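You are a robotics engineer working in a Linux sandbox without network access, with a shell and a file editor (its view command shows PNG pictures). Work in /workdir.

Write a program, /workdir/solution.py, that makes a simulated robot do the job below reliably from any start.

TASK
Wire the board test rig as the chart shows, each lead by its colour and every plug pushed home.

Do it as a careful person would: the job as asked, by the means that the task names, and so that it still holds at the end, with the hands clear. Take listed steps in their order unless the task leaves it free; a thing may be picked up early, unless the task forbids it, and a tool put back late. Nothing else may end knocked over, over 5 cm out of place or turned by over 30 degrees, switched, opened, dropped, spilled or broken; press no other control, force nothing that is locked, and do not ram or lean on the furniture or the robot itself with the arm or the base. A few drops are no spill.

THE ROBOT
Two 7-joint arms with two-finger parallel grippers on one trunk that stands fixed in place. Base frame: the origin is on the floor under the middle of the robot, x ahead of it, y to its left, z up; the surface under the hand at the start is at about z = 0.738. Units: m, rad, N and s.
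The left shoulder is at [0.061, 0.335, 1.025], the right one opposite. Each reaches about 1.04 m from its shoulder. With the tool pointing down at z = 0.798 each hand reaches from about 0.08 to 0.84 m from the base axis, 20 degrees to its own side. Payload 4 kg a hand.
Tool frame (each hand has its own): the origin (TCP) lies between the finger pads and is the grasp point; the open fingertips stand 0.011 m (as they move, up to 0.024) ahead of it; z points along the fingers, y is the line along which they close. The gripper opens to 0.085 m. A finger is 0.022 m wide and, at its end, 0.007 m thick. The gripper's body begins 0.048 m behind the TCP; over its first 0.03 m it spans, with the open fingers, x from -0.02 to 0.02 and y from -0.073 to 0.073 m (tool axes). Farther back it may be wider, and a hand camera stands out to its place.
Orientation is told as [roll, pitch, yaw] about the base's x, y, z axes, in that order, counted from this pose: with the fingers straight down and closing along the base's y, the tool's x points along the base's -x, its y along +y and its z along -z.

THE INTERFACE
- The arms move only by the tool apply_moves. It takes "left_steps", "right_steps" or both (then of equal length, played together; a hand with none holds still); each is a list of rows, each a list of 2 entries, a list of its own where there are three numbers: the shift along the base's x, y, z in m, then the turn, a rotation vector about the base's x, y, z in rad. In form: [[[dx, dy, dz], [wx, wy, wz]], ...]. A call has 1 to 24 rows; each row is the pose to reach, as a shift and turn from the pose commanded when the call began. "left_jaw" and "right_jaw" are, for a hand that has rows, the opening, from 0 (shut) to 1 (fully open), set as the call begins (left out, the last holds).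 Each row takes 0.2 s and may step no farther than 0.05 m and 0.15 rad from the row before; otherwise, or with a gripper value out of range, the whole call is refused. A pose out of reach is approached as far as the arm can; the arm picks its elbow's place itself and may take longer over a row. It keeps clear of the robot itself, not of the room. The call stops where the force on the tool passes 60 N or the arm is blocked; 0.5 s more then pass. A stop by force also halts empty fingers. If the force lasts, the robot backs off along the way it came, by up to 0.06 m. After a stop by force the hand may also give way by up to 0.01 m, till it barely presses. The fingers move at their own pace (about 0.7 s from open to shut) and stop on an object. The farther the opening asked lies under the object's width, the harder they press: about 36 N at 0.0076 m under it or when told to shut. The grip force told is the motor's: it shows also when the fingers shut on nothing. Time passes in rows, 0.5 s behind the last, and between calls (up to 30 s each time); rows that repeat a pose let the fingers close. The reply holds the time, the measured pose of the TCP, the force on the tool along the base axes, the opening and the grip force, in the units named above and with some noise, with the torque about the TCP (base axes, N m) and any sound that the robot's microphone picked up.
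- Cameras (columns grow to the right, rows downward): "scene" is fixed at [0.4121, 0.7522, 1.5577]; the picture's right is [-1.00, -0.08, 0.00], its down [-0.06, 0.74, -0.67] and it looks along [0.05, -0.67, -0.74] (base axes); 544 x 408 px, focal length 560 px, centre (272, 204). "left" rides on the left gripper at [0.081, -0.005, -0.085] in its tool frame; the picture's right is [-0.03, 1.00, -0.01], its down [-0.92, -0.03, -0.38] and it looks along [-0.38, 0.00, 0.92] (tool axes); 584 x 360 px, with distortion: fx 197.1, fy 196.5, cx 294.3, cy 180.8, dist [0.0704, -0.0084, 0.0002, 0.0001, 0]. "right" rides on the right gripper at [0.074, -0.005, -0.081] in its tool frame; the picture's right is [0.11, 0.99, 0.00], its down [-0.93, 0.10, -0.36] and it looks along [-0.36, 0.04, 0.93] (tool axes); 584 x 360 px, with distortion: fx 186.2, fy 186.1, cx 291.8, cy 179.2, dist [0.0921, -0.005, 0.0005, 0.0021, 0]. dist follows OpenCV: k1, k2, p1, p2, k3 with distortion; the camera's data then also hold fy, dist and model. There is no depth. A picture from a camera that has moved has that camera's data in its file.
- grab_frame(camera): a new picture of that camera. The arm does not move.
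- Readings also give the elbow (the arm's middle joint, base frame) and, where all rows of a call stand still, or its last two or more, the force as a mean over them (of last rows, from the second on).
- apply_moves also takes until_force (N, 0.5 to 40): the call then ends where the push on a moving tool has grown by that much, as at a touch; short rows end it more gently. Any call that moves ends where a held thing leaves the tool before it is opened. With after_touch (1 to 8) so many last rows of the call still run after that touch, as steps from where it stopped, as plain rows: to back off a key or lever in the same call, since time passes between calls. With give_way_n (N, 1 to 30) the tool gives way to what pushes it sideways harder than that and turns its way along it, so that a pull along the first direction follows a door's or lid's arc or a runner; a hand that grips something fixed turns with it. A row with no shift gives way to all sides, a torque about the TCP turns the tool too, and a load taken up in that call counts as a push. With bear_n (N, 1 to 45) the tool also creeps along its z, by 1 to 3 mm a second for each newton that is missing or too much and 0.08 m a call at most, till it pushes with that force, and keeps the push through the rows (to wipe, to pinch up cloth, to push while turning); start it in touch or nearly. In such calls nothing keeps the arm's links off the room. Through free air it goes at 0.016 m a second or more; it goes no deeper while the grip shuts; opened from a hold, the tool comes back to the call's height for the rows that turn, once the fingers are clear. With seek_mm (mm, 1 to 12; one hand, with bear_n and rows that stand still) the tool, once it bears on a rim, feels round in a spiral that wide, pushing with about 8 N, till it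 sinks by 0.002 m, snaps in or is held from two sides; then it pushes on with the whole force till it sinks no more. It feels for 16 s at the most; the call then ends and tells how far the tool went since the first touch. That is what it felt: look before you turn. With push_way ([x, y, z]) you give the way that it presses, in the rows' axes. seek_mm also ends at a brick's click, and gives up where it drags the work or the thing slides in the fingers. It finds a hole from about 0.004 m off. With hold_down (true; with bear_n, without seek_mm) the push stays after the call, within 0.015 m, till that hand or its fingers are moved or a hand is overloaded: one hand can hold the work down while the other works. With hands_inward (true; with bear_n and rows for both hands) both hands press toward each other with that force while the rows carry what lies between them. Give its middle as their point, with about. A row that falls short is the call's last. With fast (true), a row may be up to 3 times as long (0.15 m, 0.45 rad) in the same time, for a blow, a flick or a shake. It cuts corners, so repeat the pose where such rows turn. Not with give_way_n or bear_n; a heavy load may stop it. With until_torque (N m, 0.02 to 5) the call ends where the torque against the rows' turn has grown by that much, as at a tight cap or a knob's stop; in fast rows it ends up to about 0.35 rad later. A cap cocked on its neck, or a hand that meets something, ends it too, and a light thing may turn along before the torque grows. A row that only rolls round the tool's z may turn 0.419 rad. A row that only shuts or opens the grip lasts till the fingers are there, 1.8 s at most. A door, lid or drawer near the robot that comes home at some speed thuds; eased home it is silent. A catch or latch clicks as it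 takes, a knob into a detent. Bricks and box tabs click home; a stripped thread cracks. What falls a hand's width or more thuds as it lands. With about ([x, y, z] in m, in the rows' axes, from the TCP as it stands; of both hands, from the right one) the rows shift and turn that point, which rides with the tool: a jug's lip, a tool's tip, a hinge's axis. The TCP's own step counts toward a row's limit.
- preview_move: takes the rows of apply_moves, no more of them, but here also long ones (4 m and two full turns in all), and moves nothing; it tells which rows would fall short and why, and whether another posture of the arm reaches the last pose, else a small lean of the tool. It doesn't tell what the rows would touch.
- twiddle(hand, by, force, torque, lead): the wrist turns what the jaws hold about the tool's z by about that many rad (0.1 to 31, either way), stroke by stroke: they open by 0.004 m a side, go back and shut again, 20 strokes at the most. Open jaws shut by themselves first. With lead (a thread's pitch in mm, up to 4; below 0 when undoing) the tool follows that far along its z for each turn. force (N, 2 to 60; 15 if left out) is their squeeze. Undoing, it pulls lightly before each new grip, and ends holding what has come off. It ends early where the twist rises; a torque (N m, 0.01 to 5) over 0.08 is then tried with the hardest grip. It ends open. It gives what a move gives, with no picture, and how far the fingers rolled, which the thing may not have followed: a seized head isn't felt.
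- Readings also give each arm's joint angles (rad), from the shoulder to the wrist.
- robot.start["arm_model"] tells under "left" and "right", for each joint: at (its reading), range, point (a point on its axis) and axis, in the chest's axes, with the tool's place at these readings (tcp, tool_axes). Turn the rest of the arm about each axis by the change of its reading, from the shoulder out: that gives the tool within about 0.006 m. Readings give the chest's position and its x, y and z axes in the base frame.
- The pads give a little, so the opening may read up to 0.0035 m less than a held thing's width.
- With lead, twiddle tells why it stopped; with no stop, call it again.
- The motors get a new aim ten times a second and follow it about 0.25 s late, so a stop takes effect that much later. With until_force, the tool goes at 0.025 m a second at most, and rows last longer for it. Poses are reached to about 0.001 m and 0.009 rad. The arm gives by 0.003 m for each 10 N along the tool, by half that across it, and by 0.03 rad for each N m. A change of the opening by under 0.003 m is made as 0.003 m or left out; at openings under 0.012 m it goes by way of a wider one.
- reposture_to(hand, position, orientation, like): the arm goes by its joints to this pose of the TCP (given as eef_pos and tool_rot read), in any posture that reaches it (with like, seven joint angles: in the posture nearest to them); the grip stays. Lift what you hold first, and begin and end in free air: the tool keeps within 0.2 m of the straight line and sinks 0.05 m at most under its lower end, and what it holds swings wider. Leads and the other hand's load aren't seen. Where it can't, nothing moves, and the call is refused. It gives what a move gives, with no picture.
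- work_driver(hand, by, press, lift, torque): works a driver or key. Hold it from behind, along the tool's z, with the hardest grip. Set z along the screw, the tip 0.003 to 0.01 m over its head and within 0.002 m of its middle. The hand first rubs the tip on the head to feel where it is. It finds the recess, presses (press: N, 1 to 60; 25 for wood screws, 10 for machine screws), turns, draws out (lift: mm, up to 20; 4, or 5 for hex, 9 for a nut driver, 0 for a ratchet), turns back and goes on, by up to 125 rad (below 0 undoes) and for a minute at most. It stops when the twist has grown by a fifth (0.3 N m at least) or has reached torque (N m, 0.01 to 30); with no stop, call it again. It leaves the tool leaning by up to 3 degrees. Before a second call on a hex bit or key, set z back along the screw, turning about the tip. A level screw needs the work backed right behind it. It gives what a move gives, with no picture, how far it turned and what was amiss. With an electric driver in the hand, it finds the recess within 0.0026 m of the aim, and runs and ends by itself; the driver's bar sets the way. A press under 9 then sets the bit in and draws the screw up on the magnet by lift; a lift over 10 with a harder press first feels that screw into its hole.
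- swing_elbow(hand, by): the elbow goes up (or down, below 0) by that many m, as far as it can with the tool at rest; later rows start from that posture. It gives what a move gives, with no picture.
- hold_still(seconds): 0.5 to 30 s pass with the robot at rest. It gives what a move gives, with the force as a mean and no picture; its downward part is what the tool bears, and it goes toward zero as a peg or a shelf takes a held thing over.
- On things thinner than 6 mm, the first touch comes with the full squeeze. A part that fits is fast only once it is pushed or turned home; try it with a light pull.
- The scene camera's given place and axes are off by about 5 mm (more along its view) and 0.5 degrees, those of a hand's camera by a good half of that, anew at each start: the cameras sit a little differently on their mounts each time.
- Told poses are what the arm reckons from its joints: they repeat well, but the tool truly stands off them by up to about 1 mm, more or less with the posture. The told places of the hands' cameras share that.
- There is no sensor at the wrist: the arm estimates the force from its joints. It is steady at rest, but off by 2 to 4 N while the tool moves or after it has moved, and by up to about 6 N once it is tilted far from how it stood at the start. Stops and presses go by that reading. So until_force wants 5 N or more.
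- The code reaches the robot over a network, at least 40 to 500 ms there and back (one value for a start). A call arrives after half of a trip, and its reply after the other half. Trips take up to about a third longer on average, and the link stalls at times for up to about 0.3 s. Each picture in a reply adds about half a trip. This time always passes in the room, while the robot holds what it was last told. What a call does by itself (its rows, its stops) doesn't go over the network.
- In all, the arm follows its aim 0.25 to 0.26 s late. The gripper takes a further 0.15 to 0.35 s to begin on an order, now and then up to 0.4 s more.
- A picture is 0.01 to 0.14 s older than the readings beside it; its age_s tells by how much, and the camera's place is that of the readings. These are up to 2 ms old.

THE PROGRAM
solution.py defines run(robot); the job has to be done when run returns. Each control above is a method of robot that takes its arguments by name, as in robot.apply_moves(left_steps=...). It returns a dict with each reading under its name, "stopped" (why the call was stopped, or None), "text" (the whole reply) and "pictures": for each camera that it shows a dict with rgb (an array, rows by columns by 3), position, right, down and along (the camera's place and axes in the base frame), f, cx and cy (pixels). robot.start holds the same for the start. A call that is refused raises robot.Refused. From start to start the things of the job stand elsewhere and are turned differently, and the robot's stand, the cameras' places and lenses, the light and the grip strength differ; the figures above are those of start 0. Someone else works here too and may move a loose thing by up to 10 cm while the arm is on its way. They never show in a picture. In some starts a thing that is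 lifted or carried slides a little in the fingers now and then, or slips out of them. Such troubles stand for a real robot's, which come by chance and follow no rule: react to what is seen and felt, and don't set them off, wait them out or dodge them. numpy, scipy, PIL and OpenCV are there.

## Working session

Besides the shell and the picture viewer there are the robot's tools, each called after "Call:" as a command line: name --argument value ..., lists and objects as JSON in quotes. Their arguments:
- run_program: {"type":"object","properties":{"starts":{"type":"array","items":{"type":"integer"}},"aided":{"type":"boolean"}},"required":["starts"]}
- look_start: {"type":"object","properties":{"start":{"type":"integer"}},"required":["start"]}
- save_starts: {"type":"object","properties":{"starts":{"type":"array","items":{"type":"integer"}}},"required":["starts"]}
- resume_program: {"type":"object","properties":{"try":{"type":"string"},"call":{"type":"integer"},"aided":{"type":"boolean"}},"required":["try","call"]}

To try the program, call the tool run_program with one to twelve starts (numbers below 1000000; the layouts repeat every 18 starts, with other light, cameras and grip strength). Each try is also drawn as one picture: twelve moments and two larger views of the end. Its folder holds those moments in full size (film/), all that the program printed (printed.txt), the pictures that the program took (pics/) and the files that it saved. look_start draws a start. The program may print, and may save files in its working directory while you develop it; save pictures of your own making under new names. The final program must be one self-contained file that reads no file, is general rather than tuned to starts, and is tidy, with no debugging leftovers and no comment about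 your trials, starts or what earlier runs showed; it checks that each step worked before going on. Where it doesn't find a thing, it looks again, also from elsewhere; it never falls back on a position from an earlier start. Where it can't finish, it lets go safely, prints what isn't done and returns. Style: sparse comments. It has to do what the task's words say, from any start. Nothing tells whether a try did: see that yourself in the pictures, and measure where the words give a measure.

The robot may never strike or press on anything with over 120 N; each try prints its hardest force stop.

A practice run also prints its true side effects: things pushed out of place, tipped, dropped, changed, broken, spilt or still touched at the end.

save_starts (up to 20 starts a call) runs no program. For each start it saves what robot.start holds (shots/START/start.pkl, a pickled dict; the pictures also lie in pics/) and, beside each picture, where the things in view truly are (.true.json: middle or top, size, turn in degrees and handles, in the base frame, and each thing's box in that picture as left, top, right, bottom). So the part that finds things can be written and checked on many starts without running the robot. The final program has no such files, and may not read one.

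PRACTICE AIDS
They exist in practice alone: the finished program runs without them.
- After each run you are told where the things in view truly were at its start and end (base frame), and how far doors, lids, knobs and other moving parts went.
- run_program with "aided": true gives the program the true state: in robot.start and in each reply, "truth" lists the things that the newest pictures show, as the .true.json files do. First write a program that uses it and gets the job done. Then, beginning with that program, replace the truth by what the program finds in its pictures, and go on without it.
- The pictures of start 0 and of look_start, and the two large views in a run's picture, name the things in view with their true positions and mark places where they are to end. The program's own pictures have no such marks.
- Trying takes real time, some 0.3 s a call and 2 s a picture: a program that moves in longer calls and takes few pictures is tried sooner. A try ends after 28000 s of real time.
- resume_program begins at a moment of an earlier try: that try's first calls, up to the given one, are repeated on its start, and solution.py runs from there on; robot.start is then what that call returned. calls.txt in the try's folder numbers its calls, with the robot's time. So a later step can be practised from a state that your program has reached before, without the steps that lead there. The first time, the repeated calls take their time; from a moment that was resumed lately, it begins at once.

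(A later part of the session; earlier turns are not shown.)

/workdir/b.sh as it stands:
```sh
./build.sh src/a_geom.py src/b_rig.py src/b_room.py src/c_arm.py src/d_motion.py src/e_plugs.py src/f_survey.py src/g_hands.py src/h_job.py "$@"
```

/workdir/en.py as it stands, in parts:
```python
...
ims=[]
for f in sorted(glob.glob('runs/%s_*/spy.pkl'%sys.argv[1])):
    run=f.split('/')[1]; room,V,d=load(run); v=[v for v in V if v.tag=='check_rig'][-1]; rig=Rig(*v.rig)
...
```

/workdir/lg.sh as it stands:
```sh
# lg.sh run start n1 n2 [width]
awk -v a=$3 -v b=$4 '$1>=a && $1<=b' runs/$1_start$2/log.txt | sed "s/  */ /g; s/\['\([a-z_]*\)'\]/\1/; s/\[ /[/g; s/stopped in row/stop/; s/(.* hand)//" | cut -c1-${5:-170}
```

View /workdir/tmp/a.png

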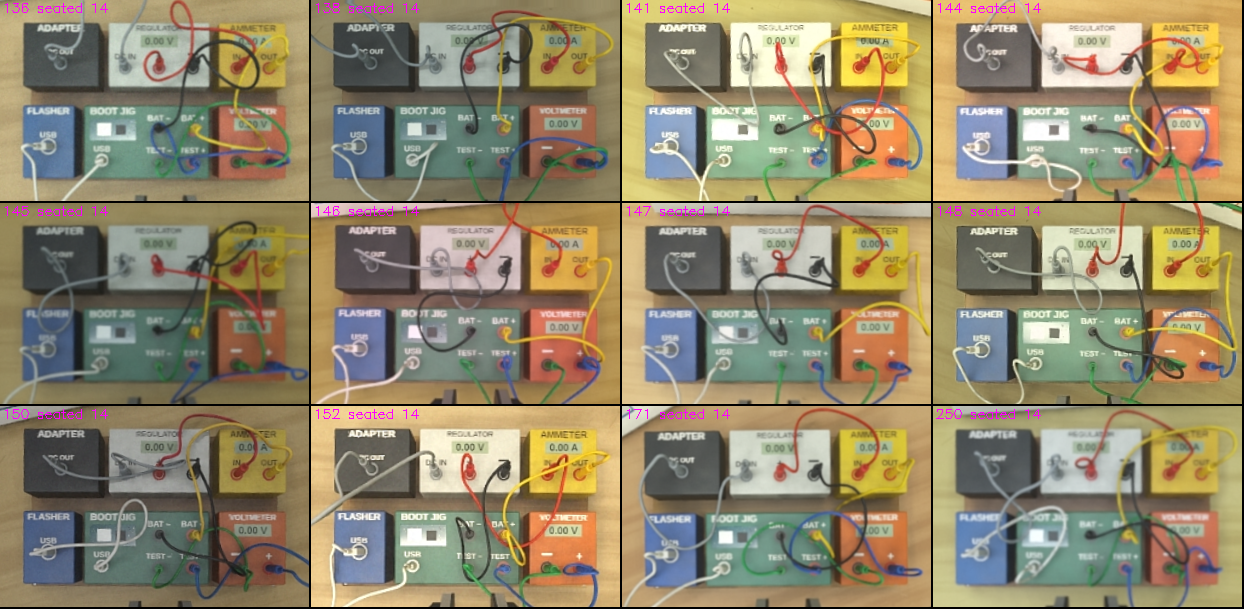

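```bash
cd /workdir && cat src/b_room.py src/f_survey.py | grep -v '^\s*$'; grep -n '#' src/c_arm.py src/e_plugs.py
```

```text
from b_rig import *
BENCH_DEPTH, BENCH_WIDTH = 0.79, 1.24
CHART_WIDTH, CHART_DEPTH, CHART_TOP, CHART_LEAN = 0.42, 0.195, 0.27, np.radians(30)
# The chart draws the rig: scale, and the place of the rig's middle, up its face and to the left.
CHART_SCALE, CHART_MIDDLE = np.array([1.107, 1.075]), np.array([0.142, 0.0])
INKS = {"red": (190, 55, 55), "black": (45, 48, 55), "yellow": (210, 190, 55), "green": (55, 145, 85), "blue": (55, 90, 185)}
BANANA_SOCKETS = [name for name, socket in SOCKETS.items() if socket[2] in (RED, BLACK)]
MODULE_BOX = np.array([[-0.1, -0.17, -RIG_HEIGHT], [0.1, 0.17, 0]])
BOARD_BOX = np.array([[-0.11, -0.18, -RIG_HEIGHT], [0.11, 0.18, 0.012 - RIG_HEIGHT]])
def hits_box(frame, box, origin, rays, margin):
    origin, rays = frame.local(origin), rays @ frame.axes + 1e-9
    near, far = (box[0] - margin - origin) / rays, (box[1] + margin - origin) / rays
    return np.minimum(near, far).max(-1).clip(0) < np.maximum(near, far).min(-1)
def past_rig(view, rig, rays):
    return ~hits_box(rig, MODULE_BOX, view.pos, rays, 0.003) & ~hits_box(rig, BOARD_BOX, view.pos, rays, 0.003)
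def wood_colour(view, rig):
    """The log colour of the bench beside the rig, if the picture shows enough of it."""
    rays = view.all_rays()
    x, y, _ = np.abs(rig.local(view.on_plane(rays, rig.table))).transpose(2, 0, 1)
    beside = view.past_fingers(rays) & past_rig(view, rig, rays) & (x < 0.14) & (y > 0.2) & (y < 0.4)
    return log_colour(np.median(view.rgb[beside], 0)) if beside.sum() > 500 else None
def pale_tint(views, rig):
    """The log colour of the regulator's top against the wood."""
    top, tints = plane_grid(rig.world([0.059, -0.006, 0]), 0.035, 0.06, 0.004), []
    for view in views:
        (rgb, seen), wood = view.sample(top), wood_colour(view, rig)
        seen &= view.past_fingers(top - view.pos)
        if seen.mean() > 0.5 and wood is not None:
            tints.append(log_colour(np.percentile(rgb[seen], 70, axis=0)) - wood)
    if not tints:
        raise Trouble("the bench doesn't show beside the rig")
    return np.median(tints, 0)
def find_bench(views, rig):
    """The frame at the bench's near right corner, from the edges of its top."""
    step, best, images = 0.006, (0.0, None), []
    depth, width = round(BENCH_DEPTH / step), round(BENCH_WIDTH / step)
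    for view in views:
        rays, wood = view.all_rays(), wood_colour(view, rig)
        if wood is not None:
            clear = view.past_fingers(rays) & past_rig(view, rig, rays)
            images.append((view, np.where(clear[..., None], log_colour(cv2.blur(view.rgb, (3, 3))) - wood, np.nan)))
    for yaw in np.radians(np.arange(-30, 31, 1.0)):
        grid = plane_grid(rig.world([0, 0, -RIG_HEIGHT]) + 0.125 * rot_z(yaw)[:, 0], 0.54, 0.85, step, yaw)
        edges = np.zeros((2, 2) + grid.shape[:2], np.float32)
        looks = np.ones((2, 1) + grid.shape[:2], np.float32)
        for view, image in images:
            colour, seen = view.sample(grid, image)
            wooden = np.exp(-(colour ** 2) @ np.float32([2, 20, 20]))
            for axis in (0, 1):
                jump = np.sqrt((np.roll(colour, 1, axis) - np.roll(colour, -1, axis)) ** 2 @ np.float32([1, 4, 4]))
                looks[axis] += seen & np.isfinite(jump)
                for end, inward in enumerate((-3, 3)):
                    edges[axis, end] += np.nan_to_num(np.clip(jump - 0.06, 0, 0.2) * seen * np.roll(wooden, inward, axis))
        edges /= looks
        rows, columns = edges[0].cumsum(2), edges[1].cumsum(1)
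        rows, columns = rows[:, :, width:] - rows[:, :, :-width], columns[:, depth:] - columns[:, :-depth]
        score = rows[0, :-depth] + 0.5 * rows[1, depth:] + columns[0, :, :-width] + columns[1, :, width:]
        at = np.unravel_index(score.argmax(), score.shape)
        if score[at] > best[0]:
            best = (score[at], Frame(*grid[at], yaw))
    if best[1] is None:
        raise Trouble("the bench's edges don't show")
    return best[1]
def chart_dots():
    """Where the chart marks the banana sockets, in the frame at the middle of its foot."""
    up, left = (np.array([SOCKETS[name][0] for name in BANANA_SOCKETS]) / 1000 * CHART_SCALE + CHART_MIDDLE).T
    return np.column_stack([up * np.sin(CHART_LEAN), left, up * np.cos(CHART_LEAN)])
def find_chart(views, rig, bench):
    """The chart's frame, from the pattern of its dots."""
    images = []
    for view in views:
        paper = np.log(view.rgb.min(-1) + np.float32(12))
        blobs = cv2.GaussianBlur(paper, (0, 0), 6) - cv2.GaussianBlur(paper, (0, 0), 2)
        images.append(np.clip(blobs, 0, 0.4) * view.past_fingers(view.all_rays()))
    def score(places, yaw):
        points = places.reshape(-1, 1, 3) + chart_dots() @ rot_z(yaw).T
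        return np.sqrt(sum(np.multiply(*view.sample(points, image)) for view, image in zip(views, images))).mean(1)
    places = plane_grid(rig.world([0, 0, -RIG_HEIGHT]) + 0.22 * bench.axes[:, 0], 0.14, 0.25, 0.005, bench.yaw).reshape(-1, 3)
    yaws = bench.yaw + np.radians(np.arange(-30, 31, 2.0))
    scores = np.array([score(places, yaw) for yaw in yaws])
    turn, at = np.unravel_index(scores.argmax(), scores.shape)
    start = np.array([*places[at, :2], yaws[turn]])
    x, y, yaw = minimize(lambda p: -score(np.array([*p[:2], rig.table]), p[2])[0], start, method="Nelder-Mead", options={
        "initial_simplex": start + np.vstack([np.zeros(3), np.diag([0.003, 0.003, 0.02])])}).x
    return Frame(x, y, rig.table, yaw)
def read_chart(views, chart):
    """The two sockets of each lead, or None where the chart can't be made out."""
    dots = chart.world(chart_dots())
    ring = np.array([[np.sin(CHART_LEAN) * np.sin(a), np.cos(a), np.cos(CHART_LEAN) * np.sin(a)]
                     for a in np.linspace(0, 2 * np.pi, 16, endpoint=False)]) @ chart.axes.T
    total, count = 0, 0
    for view in views:
        ink, paper = [view.sample(dots[:, None] + radius * ring) for radius in (0.003, 0.013)]
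        seen = paper[1].all(1) & view.past_fingers(dots[:, None] + 0.013 * ring - view.pos).all(1)
        total += seen[:, None] * (log_colour(ink[0].mean(1)) - log_colour(np.percentile(paper[0], 70, axis=1)))
        count += seen[:, None]
    if not np.all(count):
        return None
    inks = np.repeat(log_colour(list(INKS.values())) - log_colour([195] * 3), 2, 0)
    tints = total / np.maximum(np.linalg.norm(total, axis=1, keepdims=True), 0.4 * count)
    matches = tints @ inks.T / np.linalg.norm(inks, axis=1)
    order = linear_sum_assignment(-matches.T)[1]
    if matches[order, range(len(order))].min() < 0.8:
        return None
    wiring = {colour: [BANANA_SOCKETS[i] for i in pair] for colour, pair in zip(INKS, order.reshape(-1, 2))}
    # Barrel and USB plugs fit only one pair of sockets each.
    return {**wiring, "grey": ["DC OUT", "DC IN"], "white": ["FLASHER USB", "JIG USB"]}
from e_plugs import *
CAMERAS = ("scene", *HANDS)
SIDES = {"left": 1, "right": -1}
GIVING_YAW = {"left": 1.5 * np.pi, "right": 0.5 * np.pi}
def park(body, hand, busy, sweep=None):
    """Takes an arm up and away from where the other one is going to reach, and out of its sweep."""
    now, height = body.aims[hand], body.room.rig.top + 0.22
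    lane = np.linspace(body.arms[other(hand)].shoulder[:2], busy[:2], 12)
    def crowding(postures):
        centres = spheres(*body.arms[hand].forward(np.array(postures))[::2])
        gaps = np.linalg.norm(centres[..., None, :2] - lane, axis=-1).min(-1) - ARM_RADII
        swept = 0 if sweep is None else np.maximum(0.125 + ARM_RADII - sweep.query(centres)[0], 0).max(1)
        return 12 * np.maximum(0.31 - gaps[:, :16].min(1), 0) + 30 * np.maximum(0.19 - gaps.min(1), 0) + 120 * swept
    if crowding([body.joints(hand)])[0] > 0.25 or now[2] < height - 0.08:
        places = [now[:2]] + [[x, SIDES[hand] * y] for x in (0.2, 0.28, 0.38, 0.5, 0.62) for y in (0.24, 0.32, 0.4, 0.48, 0.56)]
        aims = np.array([[[*place, height, yaw, 0, 0]] for place in places for yaw in (now[3], GIVING_YAW[hand])])
        plans = body.plan(hand, aims, np.zeros(len(aims)))
        extras = crowding([plan.posture for plan in plans]) if plans else []
        body.start_best([plan._replace(cost=plan.cost + extra) for plan, extra in zip(plans, extras)])
def settle_rig(rig, views):
    """The rig's pose and the cameras' mounts from the rings in (hand, view) pairs, and the views that show them."""
    guesses = [rig] + [guess for score, guess in (spot_rig(view) for _, view in views[2::3]) if score > 0.6]
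    rig = max(guesses, key=lambda guess: sum(len(find_rings(view, guess, 0.016)) for _, view in views[1::2]))
    mounts = {hand: np.zeros(6) for hand in HANDS}
    for reach in (0.016, 0.004):
        shots = [(hand, view, find_rings(corrected(view, mounts[hand]), rig, reach)) for hand, view in views]
        shots = [shot for shot in shots if len(shot[2]) >= 4]
        if any(sum(shot[0] == hand for shot in shots) < 2 for hand in HANDS):
            raise Trouble("the rig's sockets don't show")
        rig, mounts, _ = adjust(rig, shots)
    return rig, mounts, [corrected(view, mounts[hand]) for hand, view, _ in shots]
def sight_rig(body):
    """The rig's rough pose; the hands go up and apart if they hide it."""
    for x, y, z in ((0.4, 0.25, 1.1), (0.3, 0.2, 1.12), (0.5, 0.3, 1.14), (0.5, 0.2, 1.1)):
        score, rig = max((spot_rig(body.look(camera)) for camera in CAMERAS), key=lambda found: found[0])
        if score > 0.7:
            return rig
        for hand in sorted(HANDS, key=lambda hand: SIDES[hand] * body.aims[hand][1]):
            body.travel(hand, [x, SIDES[hand] * y, z, body.aims[hand][3], 0, 0])
    raise Trouble("the rig isn't in sight")
def measure_room(body, rig):
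    """Measures rig and bench, and calibrates the hands' cameras on the rig."""
    body.mounts = {hand: np.zeros(6) for hand in HANDS}
    wall = min(-0.48, body.state["right_elbow"][1] - 0.12, body.aims["right"][1] - 0.13)
    room = body.room = Room(rig, Frame(0, wall, rig.table, 0), Frame(*rig.centre[:2] + [0.13, 0], rig.table, 0))
    views, around = [], [(hand, body.look(hand)) for hand in HANDS]
    for hand in sorted(HANDS, key=lambda hand: abs(body.aims[hand][1] - rig.centre[1])):
        park(body, other(hand), rig.centre)
        around.append((other(hand), body.look(other(hand))))
        for distance, yaws, pitches in ((0.25, [0, 20, 40], [-25, -10]), (0.22, [85, 60, 110], [15, 0, -15]),
                                        (0.2, [175, 150, 200], [25, 35]), (0.32, [175, 150, 200], [35, 45])):
            try:
                views.append((hand, body.look_at(hand, rig.centre, distance, yaws, pitches)))
            except Trouble as trouble:
                print("Skipping a view of the rig: %s." % trouble)
    room.rig, body.mounts, clear = settle_rig(rig, views)
    room.pale, room.rig_top = pale_tint(clear, room.rig), RigTop(clear, room.rig)
    room.bench = find_bench([corrected(view, body.mounts[hand]) for hand, view in around + views], room.rig)
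def consult_chart(body):
    room, views = body.room, []
    hand = min(HANDS, key=lambda hand: abs(body.aims[hand][1] - room.rig.centre[1]))
    for offset, distance in (((0.15, -0.05, -0.03), 0.27), ((0.18, -0.08, 0.03), 0.3), ((0.1, 0, -0.03), 0.3),
                             ((0.2, 0.02, 0.06), 0.3), ((0.08, -0.12, -0.03), 0.25)):
        views.append(body.look_at(hand, room.rig.centre + room.bench.axes @ offset, distance, [180, 160, 200], [60, 50]))
        chart = find_chart(views, room.rig, room.bench)
        wiring = read_chart(views, chart)
        if wiring:
            room.chart = chart
            return wiring
    raise Trouble("the chart can't be read")
def survey(body):
    """Gets to know the room; tells the two sockets of each lead."""
    for _ in range(3):
        try:
            measure_room(body, sight_rig(body))
            return consult_chart(body)
        except Trouble as trouble:
            print("Looking again, as %s." % trouble)
    return None
src/e_plugs.py:3:# Lengths of body and pin, width and height as it lies, and the pin's width (m).
src/e_plugs.py:10:# The leads' log colours against the bench's wood, less the part that goes with the colour of the regulator's pale top.
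src/e_plugs.py:15:# The middle of the body, the direction of the pin, and how well it matched.
```

```bash
cd /workdir && bash lg.sh 055 147 372 390 170; echo; bash lg.sh 055 147 426 438 170; echo; bash lg.sh 055 152 268 282 170
```

```text
378 986s hand_over right [0.71 0.0842 1.0105] F [1.8 -3.3 2.7] w 0.0099 
381 993s insert DC IN [0.0788 -0.0138 0.11 ]
382 997s insert right [0.7397 0.0365 0.9602] F [-0.6 -1. 1.5] w 0.0099 right hand out of reach, approached as far as the arm can: row 9 (row 9: joint 7 at its end (1 is a
383 997s PRINT Setback with the grey lead: the right hand didn't get there: out of reach.
383 997s lay_aside
384 1000s put_down 0.17
386 1006s put_down right [0.5237 0.3437 0.9443] F [11.5 -11.5 1.8] w 0.0099 
387 1008s put_down right [0.5202 0.3487 0.8002] F [6.5 -6.8 2.2] w 0.0099 
390 1012s clear_hands

427 1096s begin_lead
427 1096s look_around 
431 1104s take_plug 
431 1104s fetch_near [0.3992 -0.3593 0.7482] green
433 1109s take_plug 
433 1109s close_view right green/banana10 [0.509 -0.467 0.7513] hd-29 s0.91 
434 1109s PRINT Setback with the green lead: no arm can get there.
434 1109s clear_hands

270 746s take_plug 
270 746s close_view right white/slim6 [0.6544 -0.4062 0.7387] hd82 s0.79 
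273 759s close_view left yellow/banana10 [0.5519 0.3206 0.7375] hd96 s0.65 
275 764s close_view right white/slim6 [0.642 -0.347 0.7387] hd117 s0.70 
277 768s pick right white/wide8 [0.6333 -0.341 0.7407] hd130 s0.83 0.0225 
278 768s PRINT Setback with the white lead: the right arm finds no clear way on.
278 768s clear_hands
```

```bash
cd /workdir && bash b.sh && cp solution.py old/final_a.py && head -24 solution.py && grep -nE "^(from|import) |open\(|pickle|truth|start ?[0-9]|print\(" solution.py | cut -c1-150; md5sum solution.py
```

```text
"""Wires the board test rig as its chart shows.

One hand picks a plug off the bench and passes it to the other, which takes it from behind, lays out
the lead's loose end and pushes the plug home till it snaps. The lead's second plug follows likewise.
"""
from collections import defaultdict, namedtuple
from contextlib import contextmanager
from copy import copy
from functools import partial
from itertools import cycle, product

import cv2
import numpy as np
from scipy.optimize import least_squares, linear_sum_assignment, minimize
from scipy.spatial import cKDTree
from scipy.spatial.transform import Rotation

DOWN = np.diag([-1.0, 1.0, -1.0])
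UP = np.array([0.0, 0.0, 1.0])
HANDS = ("left", "right")


class Trouble(Exception):
    """A step did not work."""
6:from collections import defaultdict, namedtuple
7:from contextlib import contextmanager
8:from copy import copy
9:from functools import partial
10:from itertools import cycle, product
12:import cv2
13:import numpy as np
14:from scipy.optimize import least_squares, linear_sum_assignment, minimize
15:from scipy.spatial import cKDTree
16:from scipy.spatial.transform import Rotation
1243:                print("Skipping a view of the rig: %s." % trouble)
1270:            print("Looking again, as %s." % trouble)
2050:            print("Setback with the %s lead: %s." % (self.colour, trouble))
2081:        print("Not done: no lead is wired, as the rig and its chart couldn't be made out.")
2087:            print("Not done: the %s lead isn't in %s." % (colour, " and ".join(job.free_sockets(colour))))
2089:        print("Not done: a plug that was heard coming out isn't home again.")
a585e6801f12fadc9d14a3a64a3f49a8  solution.py
```

Call:
run_program --starts '[301,302,303,304,305,306,307,308,309,310,311,312]'

```text
start 301: the program ran to its end; ended at 1304 s after 450 calls; force stops 0; side effects: none; picture: runs/056_start301/film.png
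truly, at the start (base frame, m): grey test lead middle [0.502, 0.438, 0.748]; grey barrel plug middle [0.524, 0.529, 0.75], turned -59.0 degrees; grey barrel plug middle [0.605, 0.504, 0.75], turned 129.0 degrees; red test lead middle [0.344, 0.365, 0.748]; red banana plug middle [0.348, 0.484, 0.75], turned -1.0 degrees; red banana plug middle [0.401, 0.452, 0.75], turned 154.0 degrees; yellow test lead middle [0.485, 0.302, 0.748]; yellow banana plug middle [0.401, 0.369, 0.75], turned -123.0 degrees; yellow banana plug middle [0.428, 0.389, 0.75], turned 34.0 degrees; black test lead middle [0.431, -0.129, 0.748]; black banana plug middle [0.54, -0.15, 0.75], turned -118.0 degrees; black banana plug middle [0.519, -0.177, 0.75], turned 86.0 degrees; blue test lead middle [0.411, -0.24, 0.748]; blue banana plug middle [0.476, -0.217, 0.75], turned -96.0 degrees; blue banana plug middle [0.539, -0.229, 0.75], turned 78.0 degrees; green test lead middle [0.436, -0.348, 0.748]
truly, at the end (base frame, m): grey test lead middle [0.53, 0.181, 0.818]; grey barrel plug middle [0.562, 0.147, 0.804], turned -167.0 degrees; grey barrel plug middle [0.564, 0.231, 0.804], turned -58.0 degrees; red test lead middle [0.563, 0.044, 0.854]; red banana plug middle [0.564, 0.103, 0.8], turned 103.0 degrees; red banana plug middle [0.569, 0.002, 0.8], turned -10.0 degrees; yellow test lead middle [0.521, 0.001, 0.844]; yellow banana plug middle [0.486, 0.055, 0.8], turned 146.0 degrees; yellow banana plug middle [0.571, -0.04, 0.8], turned -17.0 degrees; black test lead middle [0.542, 0.099, 0.829]; black banana plug middle [0.484, 0.099, 0.8], turned -64.0 degrees; black banana plug middle [0.566, 0.059, 0.8], turned 166.0 degrees; blue test lead middle [0.464, -0.012, 0.813];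 blue banana plug middle [0.444, 0.053, 0.8], turned -69.0 degrees; blue banana plug middle [0.449, -0.046, 0.8], turned 109.0 degrees; green test lead middle [0.425, 0.028, 0.829]
Setback with the yellow lead: the pull that freed it may have turned the plug in the fingers.

start 302: the program ran to its end; ended at 1302 s after 462 calls; force stops 0; side effects: none; picture: runs/056_start302/film.png
truly, at the start (base frame, m): grey test lead middle [0.591, 0.411, 0.738]; grey barrel plug middle [0.532, 0.512, 0.74], turned 27.0 degrees; grey barrel plug middle [0.59, 0.505, 0.74], turned -156.0 degrees; red test lead middle [0.384, 0.337, 0.738]; red banana plug middle [0.388, 0.451, 0.74], turned -3.0 degrees; red banana plug middle [0.404, 0.431, 0.74], turned -171.0 degrees; yellow test lead middle [0.389, 0.304, 0.739]; yellow banana plug middle [0.482, 0.402, 0.74], turned 129.0 degrees; yellow banana plug middle [0.456, 0.331, 0.74], turned 147.0 degrees; black test lead middle [0.535, -0.183, 0.737]; black banana plug middle [0.632, -0.153, 0.74], turned 115.0 degrees; black banana plug middle [0.644, -0.168, 0.74], turned 99.0 degrees; blue test lead middle [0.521, -0.141, 0.739]; blue banana plug middle [0.59, -0.235, 0.74], turned 55.0 degrees; blue banana plug middle [0.561, -0.23, 0.74], turned -148.0 degrees; green test lead middle [0.481, -0.334, 0.738]
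truly, at the end (base frame, m): grey test lead middle [0.625, 0.153, 0.808]; grey barrel plug middle [0.665, 0.227, 0.793], turned -63.0 degrees; grey barrel plug middle [0.648, 0.145, 0.793], turned -71.0 degrees; red test lead middle [0.619, 0.059, 0.823]; red banana plug middle [0.642, 0.101, 0.79], turned 171.0 degrees; red banana plug middle [0.629, 0.001, 0.79], turned -113.0 degrees; yellow test lead middle [0.593, 0.007, 0.865]; yellow banana plug middle [0.623, -0.04, 0.79], turned -32.0 degrees; yellow banana plug middle [0.557, 0.069, 0.79], turned -4.0 degrees; black test lead middle [0.585, 0.064, 0.842]; black banana plug middle [0.563, 0.112, 0.79], turned 125.0 degrees; black banana plug middle [0.636, 0.058, 0.79], turned 167.0 degrees; blue test lead middle [0.533, 0.018, 0.804]; blue banana plug middle [0.502, -0.024, 0.79], turned 143.0 degrees; blue banana plug middle [0.515, 0.074, 0.79], turned 22.0 degrees; green test lead middle [0.506, 0.036, 0.835]
Setback with the grey lead: the right hand didn't get there: stopped in row 20 (right hand): the arm was blocked; the commanded pose is now the measured one.

start 303: the program ran to its end; ended at 1139 s after 403 calls; force stops 0; side effects: none; picture: runs/056_start303/film.png
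truly, at the start (base frame, m): grey test lead middle [0.62, 0.284, 0.744]; grey barrel plug middle [0.658, 0.386, 0.746], turned 174.0 degrees; grey barrel plug middle [0.638, 0.367, 0.746], turned 23.0 degrees; red test lead middle [0.468, 0.228, 0.744]; red banana plug middle [0.477, 0.316, 0.746], turned -19.0 degrees; red banana plug middle [0.494, 0.339, 0.746], turned -13.0 degrees; yellow test lead middle [0.526, 0.291, 0.744]; yellow banana plug middle [0.54, 0.4, 0.746], turned -21.0 degrees; yellow banana plug middle [0.578, 0.385, 0.746], turned 159.0 degrees; black test lead middle [0.402, -0.256, 0.744]; black banana plug middle [0.507, -0.275, 0.746], turned -109.0 degrees; black banana plug middle [0.496, -0.314, 0.746], turned 72.0 degrees; blue test lead middle [0.317, -0.264, 0.745]; blue banana plug middle [0.408, -0.326, 0.746], turned -129.0 degrees; blue banana plug middle [0.371, -0.356, 0.746], turned -162.0 degrees; green test lead middle [0.334, -0.428, 0.744]
truly, at the end (base frame, m): grey test lead middle [0.581, 0.046, 0.815]; grey barrel plug middle [0.61, 0.114, 0.799], turned -98.0 degrees; grey barrel plug middle [0.613, 0.03, 0.799], turned 12.0 degrees; red test lead middle [0.579, -0.054, 0.819]; red banana plug middle [0.618, -0.014, 0.796], turned 18.0 degrees; red banana plug middle [0.629, -0.114, 0.796], turned -51.0 degrees; yellow test lead middle [0.612, -0.11, 0.822]; yellow banana plug middle [0.633, -0.156, 0.795], turned -49.0 degrees; yellow banana plug middle [0.543, -0.066, 0.796], turned 76.0 degrees; black test lead middle [0.532, -0.039, 0.825]; black banana plug middle [0.538, -0.022, 0.796], turned -13.0 degrees; black banana plug middle [0.622, -0.057, 0.796], turned 99.0 degrees; blue test lead middle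 [0.514, -0.129, 0.811]; blue banana plug middle [0.501, -0.07, 0.796], turned -106.0 degrees; blue banana plug middle [0.512, -0.169, 0.796], turned 93.0 degrees; green test lead middle [0.471, -0.078, 0.804]

start 304: the program ran to its end; ended at 3429 s after 1231 calls; force stops 1, the hardest at 72 N; side effects: none; picture: runs/056_start304/film.png
truly, at the start (base frame, m): grey test lead middle [0.62, 0.265, 0.749]; grey barrel plug middle [0.596, 0.37, 0.751], turned 5.0 degrees; grey barrel plug middle [0.635, 0.37, 0.751], turned -178.0 degrees; red test lead middle [0.374, 0.283, 0.749]; red banana plug middle [0.337, 0.386, 0.751], turned 11.0 degrees; red banana plug middle [0.377, 0.394, 0.751], turned -169.0 degrees; yellow test lead middle [0.461, 0.17, 0.748]; yellow banana plug middle [0.393, 0.257, 0.751], turned 25.0 degrees; yellow banana plug middle [0.429, 0.276, 0.751], turned -147.0 degrees; black test lead middle [0.548, -0.229, 0.749]; black banana plug middle [0.645, -0.177, 0.751], turned -76.0 degrees; black banana plug middle [0.654, -0.216, 0.751], turned 105.0 degrees; blue test lead middle [0.673, -0.344, 0.75]; blue banana plug middle [0.77, -0.285, 0.751], turned 140.0 degrees; blue banana plug middle [0.74, -0.281, 0.751], turned 133.0 degrees; green test lead middle [0.495, -0.375, 0.749]
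truly, at the end (base frame, m): grey test lead middle [0.638, 0.29, 0.75]; grey barrel plug middle [0.64, 0.416, 0.752], turned -155.0 degrees; grey barrel plug middle [0.63, 0.36, 0.751], turned -3.0 degrees; red test lead middle [0.75, 0.026, 0.812]; red banana plug middle [0.688, 0.056, 0.801], turned 42.0 degrees; red banana plug middle [0.727, -0.037, 0.801], turned -19.0 degrees; yellow test lead middle [0.656, -0.075, 0.824]; yellow banana plug middle [0.743, -0.076, 0.801], turned 9.0 degrees; yellow banana plug middle [0.631, -0.016, 0.801], turned 112.0 degrees; black test lead middle [0.624, 0.035, 0.841]; black banana plug middle [0.614, 0.024, 0.801], turned 17.0 degrees; black banana plug middle [0.705, 0.015, 0.801], turned 145.0 degrees; blue test lead middle [0.572, -0.107, 0.869]; blue banana plug middle [0.631, -0.124, 0.804], turned -38.0 degrees; blue banana plug middle [0.592, -0.033, 0.802], turned -36.0 degrees; green test lead middle [0.631, -0.118, 0.803]
Setback with the green lead: the plug has given way in the fingers.
Setback with the yellow lead: its cord is caught under the rig.
Setback with the yellow lead: the pull that freed it may have turned the plug in the fingers.
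Setback with the green lead: the lead is caught.
Setback with the green lead: the right hand didn't get there: stopped in row 9 (right hand): the arm was blocked; the commanded pose is now the measured one.
Setback with the grey lead: no arm can get there.
Setback with the grey lead: no arm can get there.
Setback with the green lead: a finger came down on something.
Setback with the grey lead: no arm can get there.
Setback with the grey lead: no arm can get there.
Setback with the green lead: no plug can be taken.
Setback with the grey lead: no arm can get there.
Setback with the grey lead: no arm can get there.
Setback with the grey lead: no arm can get there.
Setback with the grey lead: no arm can get there.
Setback with the green lead: no plug can be taken.
Setback with the green lead: no plug can be taken.
Setback with the green lead: no plug can be taken.
Setback with the green lead: no plug can be taken.
Setback with the grey lead: no arm can get there.
Setback with the grey lead: no arm can get there.
Setback with the grey lead: no arm can get there.
Setback with the grey lead: no arm can get there.
Setback with the green lead: no plug can be taken.
Setback with the green lead: no plug can be taken.
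Setback with the green lead: no plug can be taken.
Setback with the green lead: no plug can be taken.
Not done: the green lead isn't in VOLTMETER - and TEST -.
Not done: the grey lead isn't in DC OUT and DC IN.

start 305: the program ran to its end; ended at 1412 s after 495 calls; force stops 0; side effects: none; picture: runs/056_start305/film.png
truly, at the start (base frame, m): grey test lead middle [0.475, 0.371, 0.736]; grey barrel plug middle [0.487, 0.434, 0.737], turned 135.0 degrees; grey barrel plug middle [0.48, 0.49, 0.737], turned -28.0 degrees; red test lead middle [0.29, 0.317, 0.735]; red banana plug middle [0.304, 0.402, 0.737], turned -4.0 degrees; red banana plug middle [0.287, 0.439, 0.737], turned -9.0 degrees; yellow test lead middle [0.442, 0.25, 0.734]; yellow banana plug middle [0.404, 0.354, 0.737], turned 2.0 degrees; yellow banana plug middle [0.443, 0.361, 0.737], turned -81.0 degrees; black test lead middle [0.361, -0.193, 0.735]; black banana plug middle [0.448, -0.201, 0.737], turned -114.0 degrees; black banana plug middle [0.478, -0.231, 0.737], turned 72.0 degrees; blue test lead middle [0.38, -0.285, 0.735]; blue banana plug middle [0.486, -0.265, 0.737], turned -86.0 degrees; blue banana plug middle [0.489, -0.305, 0.737], turned 95.0 degrees; green test lead middle [0.259, -0.366, 0.735]
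truly, at the end (base frame, m): grey test lead middle [0.475, 0.229, 0.814]; grey barrel plug middle [0.477, 0.154, 0.79], turned 16.0 degrees; grey barrel plug middle [0.48, 0.239, 0.79], turned -83.0 degrees; red test lead middle [0.523, 0.048, 0.81]; red banana plug middle [0.479, 0.11, 0.786], turned -127.0 degrees; red banana plug middle [0.483, 0.009, 0.786], turned 39.0 degrees; yellow test lead middle [0.409, -0.011, 0.806]; yellow banana plug middle [0.485, -0.033, 0.786], turned -64.0 degrees; yellow banana plug middle [0.401, 0.063, 0.786], turned -2.0 degrees; black test lead middle [0.428, 0.115, 0.824]; black banana plug middle [0.399, 0.107, 0.786], turned 31.0 degrees; black banana plug middle [0.481, 0.066, 0.786], turned 156.0 degrees; blue test lead middle [0.338, 0.033, 0.791]; blue banana plug middle [0.359, 0.061, 0.786], turned 77.0 degrees; blue banana plug middle [0.363, -0.038, 0.786], turned -76.0 degrees; green test lead middle [0.366, 0.015, 0.811]
Setback with the yellow lead: the pull that freed it may have turned the plug in the fingers.
Setback with the red lead: the pull that freed it may have turned the plug in the fingers.

start 306: the program ran to its end; ended at 1320 s after 457 calls; force stops 0; side effects: none; picture: runs/056_start306/film.png
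truly, at the start (base frame, m): grey test lead middle [0.74, 0.143, 0.74]; grey barrel plug middle [0.714, 0.243, 0.743], turned 8.0 degrees; grey barrel plug middle [0.756, 0.246, 0.743], turned -24.0 degrees; red test lead middle [0.442, 0.235, 0.74]; red banana plug middle [0.465, 0.342, 0.743], turned -21.0 degrees; red banana plug middle [0.503, 0.327, 0.743], turned 159.0 degrees; yellow test lead middle [0.542, 0.289, 0.74]; yellow banana plug middle [0.638, 0.359, 0.743], turned 102.0 degrees; yellow banana plug middle [0.631, 0.317, 0.742], turned -90.0 degrees; black test lead middle [0.407, -0.288, 0.74]; black banana plug middle [0.517, -0.289, 0.743], turned -104.0 degrees; black banana plug middle [0.506, -0.328, 0.743], turned 76.0 degrees; blue test lead middle [0.412, -0.465, 0.744]; blue banana plug middle [0.486, -0.409, 0.743], turned -60.0 degrees; blue banana plug middle [0.541, -0.472, 0.743], turned 140.0 degrees; green test lead middle [0.319, -0.481, 0.74]
truly, at the end (base frame, m): grey test lead middle [0.547, 0.092, 0.812]; grey barrel plug middle [0.577, 0.038, 0.796], turned 136.0 degrees; grey barrel plug middle [0.59, 0.121, 0.796], turned -125.0 degrees; red test lead middle [0.606, -0.038, 0.819]; red banana plug middle [0.573, -0.006, 0.792], turned 17.0 degrees; red banana plug middle [0.564, -0.107, 0.792], turned 29.0 degrees; yellow test lead middle [0.559, -0.065, 0.862]; yellow banana plug middle [0.56, -0.149, 0.792], turned -46.0 degrees; yellow banana plug middle [0.489, -0.043, 0.792], turned 56.0 degrees; black test lead middle [0.493, -0.048, 0.818]; black banana plug middle [0.569, -0.05, 0.792], turned 94.0 degrees; black banana plug middle [0.493, 0.001, 0.792], turned 95.0 degrees; blue test lead middle [0.417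, -0.071, 0.794]; blue banana plug middle [0.447, -0.039, 0.792], turned 102.0 degrees; blue banana plug middle [0.438, -0.138, 0.792], turned -33.0 degrees; green test lead middle [0.433, -0.067, 0.82]
Setback with the red lead: the pull that freed it may have turned the plug in the fingers.

start 307: the program ran to its end; ended at 1199 s after 434 calls; force stops 0; side effects: none; picture: runs/056_start307/film.png
truly, at the start (base frame, m): grey test lead middle [0.552, 0.323, 0.745]; grey barrel plug middle [0.528, 0.422, 0.747], turned -18.0 degrees; grey barrel plug middle [0.628, 0.419, 0.747], turned -56.0 degrees; red test lead middle [0.394, 0.324, 0.746]; red banana plug middle [0.392, 0.423, 0.747], turned -6.0 degrees; red banana plug middle [0.373, 0.427, 0.747], turned -1.0 degrees; yellow test lead middle [0.458, 0.338, 0.745]; yellow banana plug middle [0.468, 0.423, 0.747], turned -28.0 degrees; yellow banana plug middle [0.493, 0.455, 0.747], turned 159.0 degrees; black test lead middle [0.404, -0.205, 0.745]; black banana plug middle [0.515, -0.198, 0.747], turned -100.0 degrees; black banana plug middle [0.507, -0.237, 0.747], turned 80.0 degrees; blue test lead middle [0.356, -0.273, 0.745]; blue banana plug middle [0.463, -0.263, 0.747], turned -102.0 degrees; blue banana plug middle [0.456, -0.338, 0.747], turned 60.0 degrees; green test lead middle [0.32, -0.462, 0.745]
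truly, at the end (base frame, m): grey test lead middle [0.528, 0.16, 0.822]; grey barrel plug middle [0.551, 0.101, 0.8], turned 53.0 degrees; grey barrel plug middle [0.567, 0.184, 0.8], turned -88.0 degrees; red test lead middle [0.535, 0.03, 0.814]; red banana plug middle [0.546, 0.057, 0.797], turned 150.0 degrees; red banana plug middle [0.533, -0.043, 0.797], turned 9.0 degrees; yellow test lead middle [0.506, -0.028, 0.84]; yellow banana plug middle [0.461, 0.024, 0.797], turned 136.0 degrees; yellow banana plug middle [0.528, -0.084, 0.797], turned -39.0 degrees; black test lead middle [0.504, 0.009, 0.846]; black banana plug middle [0.466, 0.067, 0.797], turned 119.0 degrees; black banana plug middle [0.54, 0.014, 0.797], turned 154.0 degrees; blue test lead middle [0.391, 0.003, 0.796]; blue banana plug middle [0.419, 0.029, 0.797], turned 172.0 degrees; blue banana plug middle [0.407, -0.069, 0.797], turned -77.0 degrees; green test lead middle [0.434, -0.011, 0.815]

start 308: the program ran to its end; ended at 1565 s after 535 calls; force stops 0; side effects: none; picture: runs/056_start308/film.png
truly, at the start (base frame, m): grey test lead middle [0.595, 0.185, 0.744]; grey barrel plug middle [0.584, 0.291, 0.747], turned -90.0 degrees; grey barrel plug middle [0.624, 0.288, 0.747], turned -108.0 degrees; red test lead middle [0.357, 0.243, 0.745]; red banana plug middle [0.332, 0.346, 0.747], turned -142.0 degrees; red banana plug middle [0.368, 0.35, 0.747], turned 178.0 degrees; yellow test lead middle [0.49, 0.341, 0.745]; yellow banana plug middle [0.473, 0.476, 0.747], turned 1.0 degrees; yellow banana plug middle [0.531, 0.41, 0.747], turned -171.0 degrees; black test lead middle [0.5, -0.273, 0.746]; black banana plug middle [0.602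, -0.236, 0.747], turned 100.0 degrees; black banana plug middle [0.61, -0.277, 0.747], turned 100.0 degrees; blue test lead middle [0.394, -0.346, 0.743]; blue banana plug middle [0.476, -0.278, 0.747], turned 85.0 degrees; blue banana plug middle [0.503, -0.341, 0.747], turned 115.0 degrees; green test lead middle [0.525, -0.498, 0.745]
truly, at the end (base frame, m): grey test lead middle [0.594, 0.12, 0.817]; grey barrel plug middle [0.636, 0.173, 0.801], turned -34.0 degrees; grey barrel plug middle [0.629, 0.089, 0.801], turned -41.0 degrees; red test lead middle [0.666, -0.004, 0.805]; red banana plug middle [0.628, 0.045, 0.797], turned 5.0 degrees; red banana plug middle [0.626, -0.056, 0.797], turned 6.0 degrees; yellow test lead middle [0.548, -0.075, 0.822]; yellow banana plug middle [0.547, 0.002, 0.797], turned -163.0 degrees; yellow banana plug middle [0.625, -0.098, 0.797], turned -42.0 degrees; black test lead middle [0.548, 0.0, 0.825]; black banana plug middle [0.627, 0.001, 0.797], turned -82.0 degrees; black banana plug middle [0.548, 0.046, 0.797], turned 12.0 degrees; blue test lead middle [0.476, -0.045, 0.809]; blue banana plug middle [0.505, 0.003, 0.797], turned -107.0 degrees; blue banana plug middle [0.504, -0.096, 0.797], turned 36.0 degrees; green test lead middle [0.461, -0.002, 0.824]
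Setback with the black lead: the pull that freed it may have turned the plug in the fingers.
Setback with the black lead: the pull that freed it may have turned the plug in the fingers.
Setback with the grey lead: the pull that freed it may have turned the plug in the fingers.

start 309: the program ran to its end; ended at 1234 s after 467 calls; force stops 0; side effects: none; picture: runs/056_start309/film.png
truly, at the start (base frame, m): grey test lead middle [0.666, 0.28, 0.749]; grey barrel plug middle [0.682, 0.365, 0.751], turned -170.0 degrees; grey barrel plug middle [0.707, 0.378, 0.751], turned 160.0 degrees; red test lead middle [0.494, 0.283, 0.75]; red banana plug middle [0.494, 0.405, 0.751], turned -157.0 degrees; red banana plug middle [0.496, 0.365, 0.751], turned -10.0 degrees; yellow test lead middle [0.53, 0.329, 0.749]; yellow banana plug middle [0.569, 0.433, 0.751], turned -37.0 degrees; yellow banana plug middle [0.601, 0.409, 0.751], turned 144.0 degrees; black test lead middle [0.441, -0.227, 0.749]; black banana plug middle [0.55, -0.236, 0.751], turned -105.0 degrees; black banana plug middle [0.539, -0.274, 0.751], turned 75.0 degrees; blue test lead middle [0.312, -0.2, 0.747]; blue banana plug middle [0.428, -0.233, 0.751], turned 59.0 degrees; blue banana plug middle [0.372, -0.28, 0.751], turned 75.0 degrees; green test lead middle [0.414, -0.4, 0.751]
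truly, at the end (base frame, m): grey test lead middle [0.663, 0.063, 0.819]; grey barrel plug middle [0.675, 0.057, 0.804], turned 155.0 degrees; grey barrel plug middle [0.689, 0.14, 0.805], turned -64.0 degrees; red test lead middle [0.674, -0.031, 0.845]; red banana plug middle [0.66, -0.087, 0.801], turned -15.0 degrees; red banana plug middle [0.67, 0.014, 0.801], turned -5.0 degrees; yellow test lead middle [0.663, -0.057, 0.833]; yellow banana plug middle [0.586, -0.022, 0.801], turned -68.0 degrees; yellow banana plug middle [0.656, -0.129, 0.801], turned -33.0 degrees; black test lead middle [0.599, -0.019, 0.823]; black banana plug middle [0.591, 0.022, 0.801], turned 21.0 degrees; black banana plug middle [0.666, -0.03, 0.801], turned 7.0 degrees; blue test lead middle [0.505, -0.066, 0.817]; blue banana plug middle [0.535, -0.117, 0.801], turned 63.0 degrees; blue banana plug middle [0.544, -0.018, 0.801], turned -12.0 degrees; green test lead middle [0.563, -0.055, 0.838]
Setback with the yellow lead: the right hand didn't get there: stopped in row 4 (right hand): the held thing left the tool; the commanded pose is now the measured one.
Setback with the black lead: the plug has given way in the fingers.

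start 310: the program ran to its end; ended at 1691 s after 596 calls; force stops 0; side effects: none; picture: runs/056_start310/film.png
truly, at the start (base frame, m): grey test lead middle [0.515, 0.337, 0.737]; grey barrel plug middle [0.545, 0.409, 0.739], turned -58.0 degrees; grey barrel plug middle [0.609, 0.415, 0.739], turned 143.0 degrees; red test lead middle [0.368, 0.308, 0.737]; red banana plug middle [0.36, 0.409, 0.739], turned -2.0 degrees; red banana plug middle [0.393, 0.421, 0.739], turned 175.0 degrees; yellow test lead middle [0.439, 0.357, 0.738]; yellow banana plug middle [0.439, 0.477, 0.739], turned -27.0 degrees; yellow banana plug middle [0.49, 0.442, 0.739], turned -32.0 degrees; black test lead middle [0.393, -0.217, 0.738]; black banana plug middle [0.513, -0.201, 0.739], turned -79.0 degrees; black banana plug middle [0.482, -0.257, 0.739], turned 84.0 degrees; blue test lead middle [0.278, -0.301, 0.737]; blue banana plug middle [0.379, -0.218, 0.74], turned 25.0 degrees; blue banana plug middle [0.368, -0.296, 0.739], turned 121.0 degrees; green test lead middle [0.442, -0.247, 0.741]
truly, at the end (base frame, m): grey test lead middle [0.504, 0.204, 0.813]; grey barrel plug middle [0.521, 0.135, 0.793], turned 73.0 degrees; grey barrel plug middle [0.503, 0.217, 0.793], turned -58.0 degrees; red test lead middle [0.519, 0.047, 0.809]; red banana plug middle [0.533, 0.092, 0.789], turned -23.0 degrees; red banana plug middle [0.561, -0.005, 0.789], turned -41.0 degrees; yellow test lead middle [0.53, 0.007, 0.81]; yellow banana plug middle [0.468, 0.028, 0.789], turned 166.0 degrees; yellow banana plug middle [0.572, -0.045, 0.789], turned -40.0 degrees; black test lead middle [0.496, 0.014, 0.832]; black banana plug middle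 [0.456, 0.07, 0.789], turned -58.0 degrees; black banana plug middle [0.545, 0.05, 0.789], turned -20.0 degrees; blue test lead middle [0.457, -0.042, 0.814]; blue banana plug middle [0.428, 0.016, 0.789], turned -34.0 degrees; blue banana plug middle [0.455, -0.079, 0.789], turned 134.0 degrees; green test lead middle [0.421, -0.006, 0.824]
Setback with the green lead: the plug has given way in the fingers.
Setback with the green lead: its second plug had to be laid out anew.
Setback with the green lead: the plug has given way in the fingers.

start 311: the program ran to its end; ended at 1318 s after 463 calls; force stops 0; side effects: none; picture: runs/056_start311/film.png
truly, at the start (base frame, m): grey test lead middle [0.432, 0.35, 0.742]; grey barrel plug middle [0.413, 0.421, 0.743], turned -153.0 degrees; grey barrel plug middle [0.536, 0.435, 0.743], turned 128.0 degrees; red test lead middle [0.353, 0.286, 0.741]; red banana plug middle [0.312, 0.385, 0.743], turned 3.0 degrees; red banana plug middle [0.335, 0.39, 0.743], turned -163.0 degrees; yellow test lead middle [0.434, 0.246, 0.741]; yellow banana plug middle [0.376, 0.339, 0.747], turned -173.0 degrees; yellow banana plug middle [0.41, 0.354, 0.744], turned -96.0 degrees; black test lead middle [0.451, -0.221, 0.741]; black banana plug middle [0.554, -0.181, 0.743], turned -97.0 degrees; black banana plug middle [0.558, -0.221, 0.743], turned 97.0 degrees; blue test lead middle [0.512, -0.213, 0.741]; blue banana plug middle [0.619, -0.237, 0.743], turned -114.0 degrees; blue banana plug middle [0.602, -0.274, 0.743], turned 67.0 degrees; green test lead middle [0.383, -0.365, 0.741]
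truly, at the end (base frame, m): grey test lead middle [0.507, 0.182, 0.813]; grey barrel plug middle [0.547, 0.107, 0.796], turned -178.0 degrees; grey barrel plug middle [0.541, 0.191, 0.796], turned -104.0 degrees; red test lead middle [0.547, 0.04, 0.819]; red banana plug middle [0.569, -0.036, 0.793], turned -8.0 degrees; red banana plug middle [0.554, 0.064, 0.793], turned 151.0 degrees; yellow test lead middle [0.509, -0.016, 0.818]; yellow banana plug middle [0.482, 0.008, 0.793], turned -14.0 degrees; yellow banana plug middle [0.576, -0.078, 0.793], turned -2.0 degrees; black test lead middle [0.518, 0.037, 0.834]; black banana plug middle [0.475, 0.052, 0.793], turned 150.0 degrees; black banana plug middle [0.561, 0.02, 0.793], turned 164.0 degrees; blue test lead middle [0.415, -0.017, 0.801]; blue banana plug middle [0.44, 0.002, 0.793], turned 44.0 degrees; blue banana plug middle [0.455, -0.096, 0.793], turned -3.0 degrees; green test lead middle [0.468, -0.009, 0.822]
Setback with the yellow lead: the pull that freed it may have turned the plug in the fingers.

start 312: the program ran to its end; ended at 1557 s after 550 calls; force stops 0; side effects: none; picture: runs/056_start312/film.png
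truly, at the start (base frame, m): grey test lead middle [0.497, 0.336, 0.733]; grey barrel plug middle [0.44, 0.437, 0.735], turned 15.0 degrees; grey barrel plug middle [0.459, 0.407, 0.735], turned -136.0 degrees; red test lead middle [0.371, 0.288, 0.733]; red banana plug middle [0.296, 0.354, 0.735], turned 34.0 degrees; red banana plug middle [0.337, 0.398, 0.735], turned -163.0 degrees; yellow test lead middle [0.461, 0.174, 0.732]; yellow banana plug middle [0.451, 0.284, 0.735], turned -84.0 degrees; yellow banana plug middle [0.492, 0.28, 0.736], turned 165.0 degrees; black test lead middle [0.403, -0.244, 0.733]; black banana plug middle [0.507, -0.209, 0.735], turned -84.0 degrees; black banana plug middle [0.51, -0.249, 0.735], turned -90.0 degrees; blue test lead middle [0.497, -0.261, 0.733]; blue banana plug middle [0.582, -0.192, 0.735], turned -65.0 degrees; blue banana plug middle [0.599, -0.228, 0.735], turned 115.0 degrees; green test lead middle [0.39, -0.363, 0.733]
truly, at the end (base frame, m): grey test lead middle [0.552, 0.134, 0.803]; grey barrel plug middle [0.546, 0.156, 0.789], turned -67.0 degrees; grey barrel plug middle [0.523, 0.075, 0.789], turned 29.0 degrees; red test lead middle [0.539, -0.042, 0.8]; red banana plug middle [0.514, 0.032, 0.785], turned -28.0 degrees; red banana plug middle [0.494, -0.067, 0.785], turned 45.0 degrees; yellow test lead middle [0.429, -0.023, 0.808]; yellow banana plug middle [0.485, -0.108, 0.785], turned 37.0 degrees; yellow banana plug middle [0.427, 0.005, 0.785], turned -24.0 degrees; black test lead middle [0.459, 0.048, 0.824]; black banana plug middle [0.436, 0.048, 0.785], turned -44.0 degrees; black banana plug middle [0.505, -0.011, 0.785], turned 139.0 degrees; blue test lead middle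 [0.337, -0.029, 0.782]; blue banana plug middle [0.386, 0.013, 0.785], turned 120.0 degrees; blue banana plug middle [0.366, -0.084, 0.785], turned 65.0 degrees; green test lead middle [0.381, -0.037, 0.822]
Setback with the red lead: the left arm finds no clear way on.
Setback with the yellow lead: the pull that freed it may have turned the plug in the fingers.
Setback with the green lead: the right hand doesn't hold it as it should.
Setback with the red lead: the pull that freed it may have turned the plug in the fingers.
Setback with the blue lead: the right hand doesn't hold it as it should.
```

```bash
cd /workdir; ls runs/056_start304; ls runs/056_start304/pics | wc -l; head -c 700 runs/056_start304/calls.txt; cat > en2.py <<'EOF'
# en2.py RUN : last hand-camera picture of each start (final builds)
import glob,sys,cv2,numpy as np
ims=[]
for r in sorted(glob.glob('runs/%s_*'%sys.argv[1])):
    f=max([p for p in glob.glob(r+'/pics/*.png') if 'scene' not in p],key=lambda p:int(p.split('/')[-1].split('_')[0]))
    im=cv2.resize(cv2.imread(f)[35:245,132:452],None,fx=1.05,fy=1.05); cv2.putText(im,r[14:],(2,14),0,0.5,(255,0,255),2); ims.append(im)
while len(ims)%4: ims.append(ims[0]*0)
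cv2.imwrite('tmp/a.png',np.vstack([np.hstack(ims[i:i+4]) for i in range(0,len(ims),4)]))
EOF
python3 en2.py 056
```

```text
calls.txt
film
film.png
pics
printed.txt
solution.py
612
1 0.1 s grab_frame
2 1.3 s grab_frame
3 2.4 s grab_frame
4 3.5 s grab_frame
5 3.8 s grab_frame
6 8.3 s apply_moves
7 12.4 s apply_moves
8 12.6 s grab_frame
9 16.0 s apply_moves
10 16.2 s grab_frame
11 21.1 s apply_moves
12 25.6 s apply_moves
13 25.9 s grab_frame
14 30.1 s apply_moves
15 30.3 s grab_frame
16 32.3 s apply_moves
17 32.5 s grab_frame
18 36.8 s apply_moves
19 37.0 s grab_frame
20 42.5 s apply_moves
21 47.1 s apply_moves
22 47.3 s grab_frame
23 51.7 s apply_moves
24 51.9 s grab_frame
25 55.9 s apply_moves
26 56.1 s grab_frame
27 58.0 s apply_moves
28 58.2 s grab_frame
29 71.0 s apply_moves
30 71.2 s grab_frame
31 73.2 s apply_moves
32 73.4 s grab_frame
33 78.5 s apply_moves
34 78.
```

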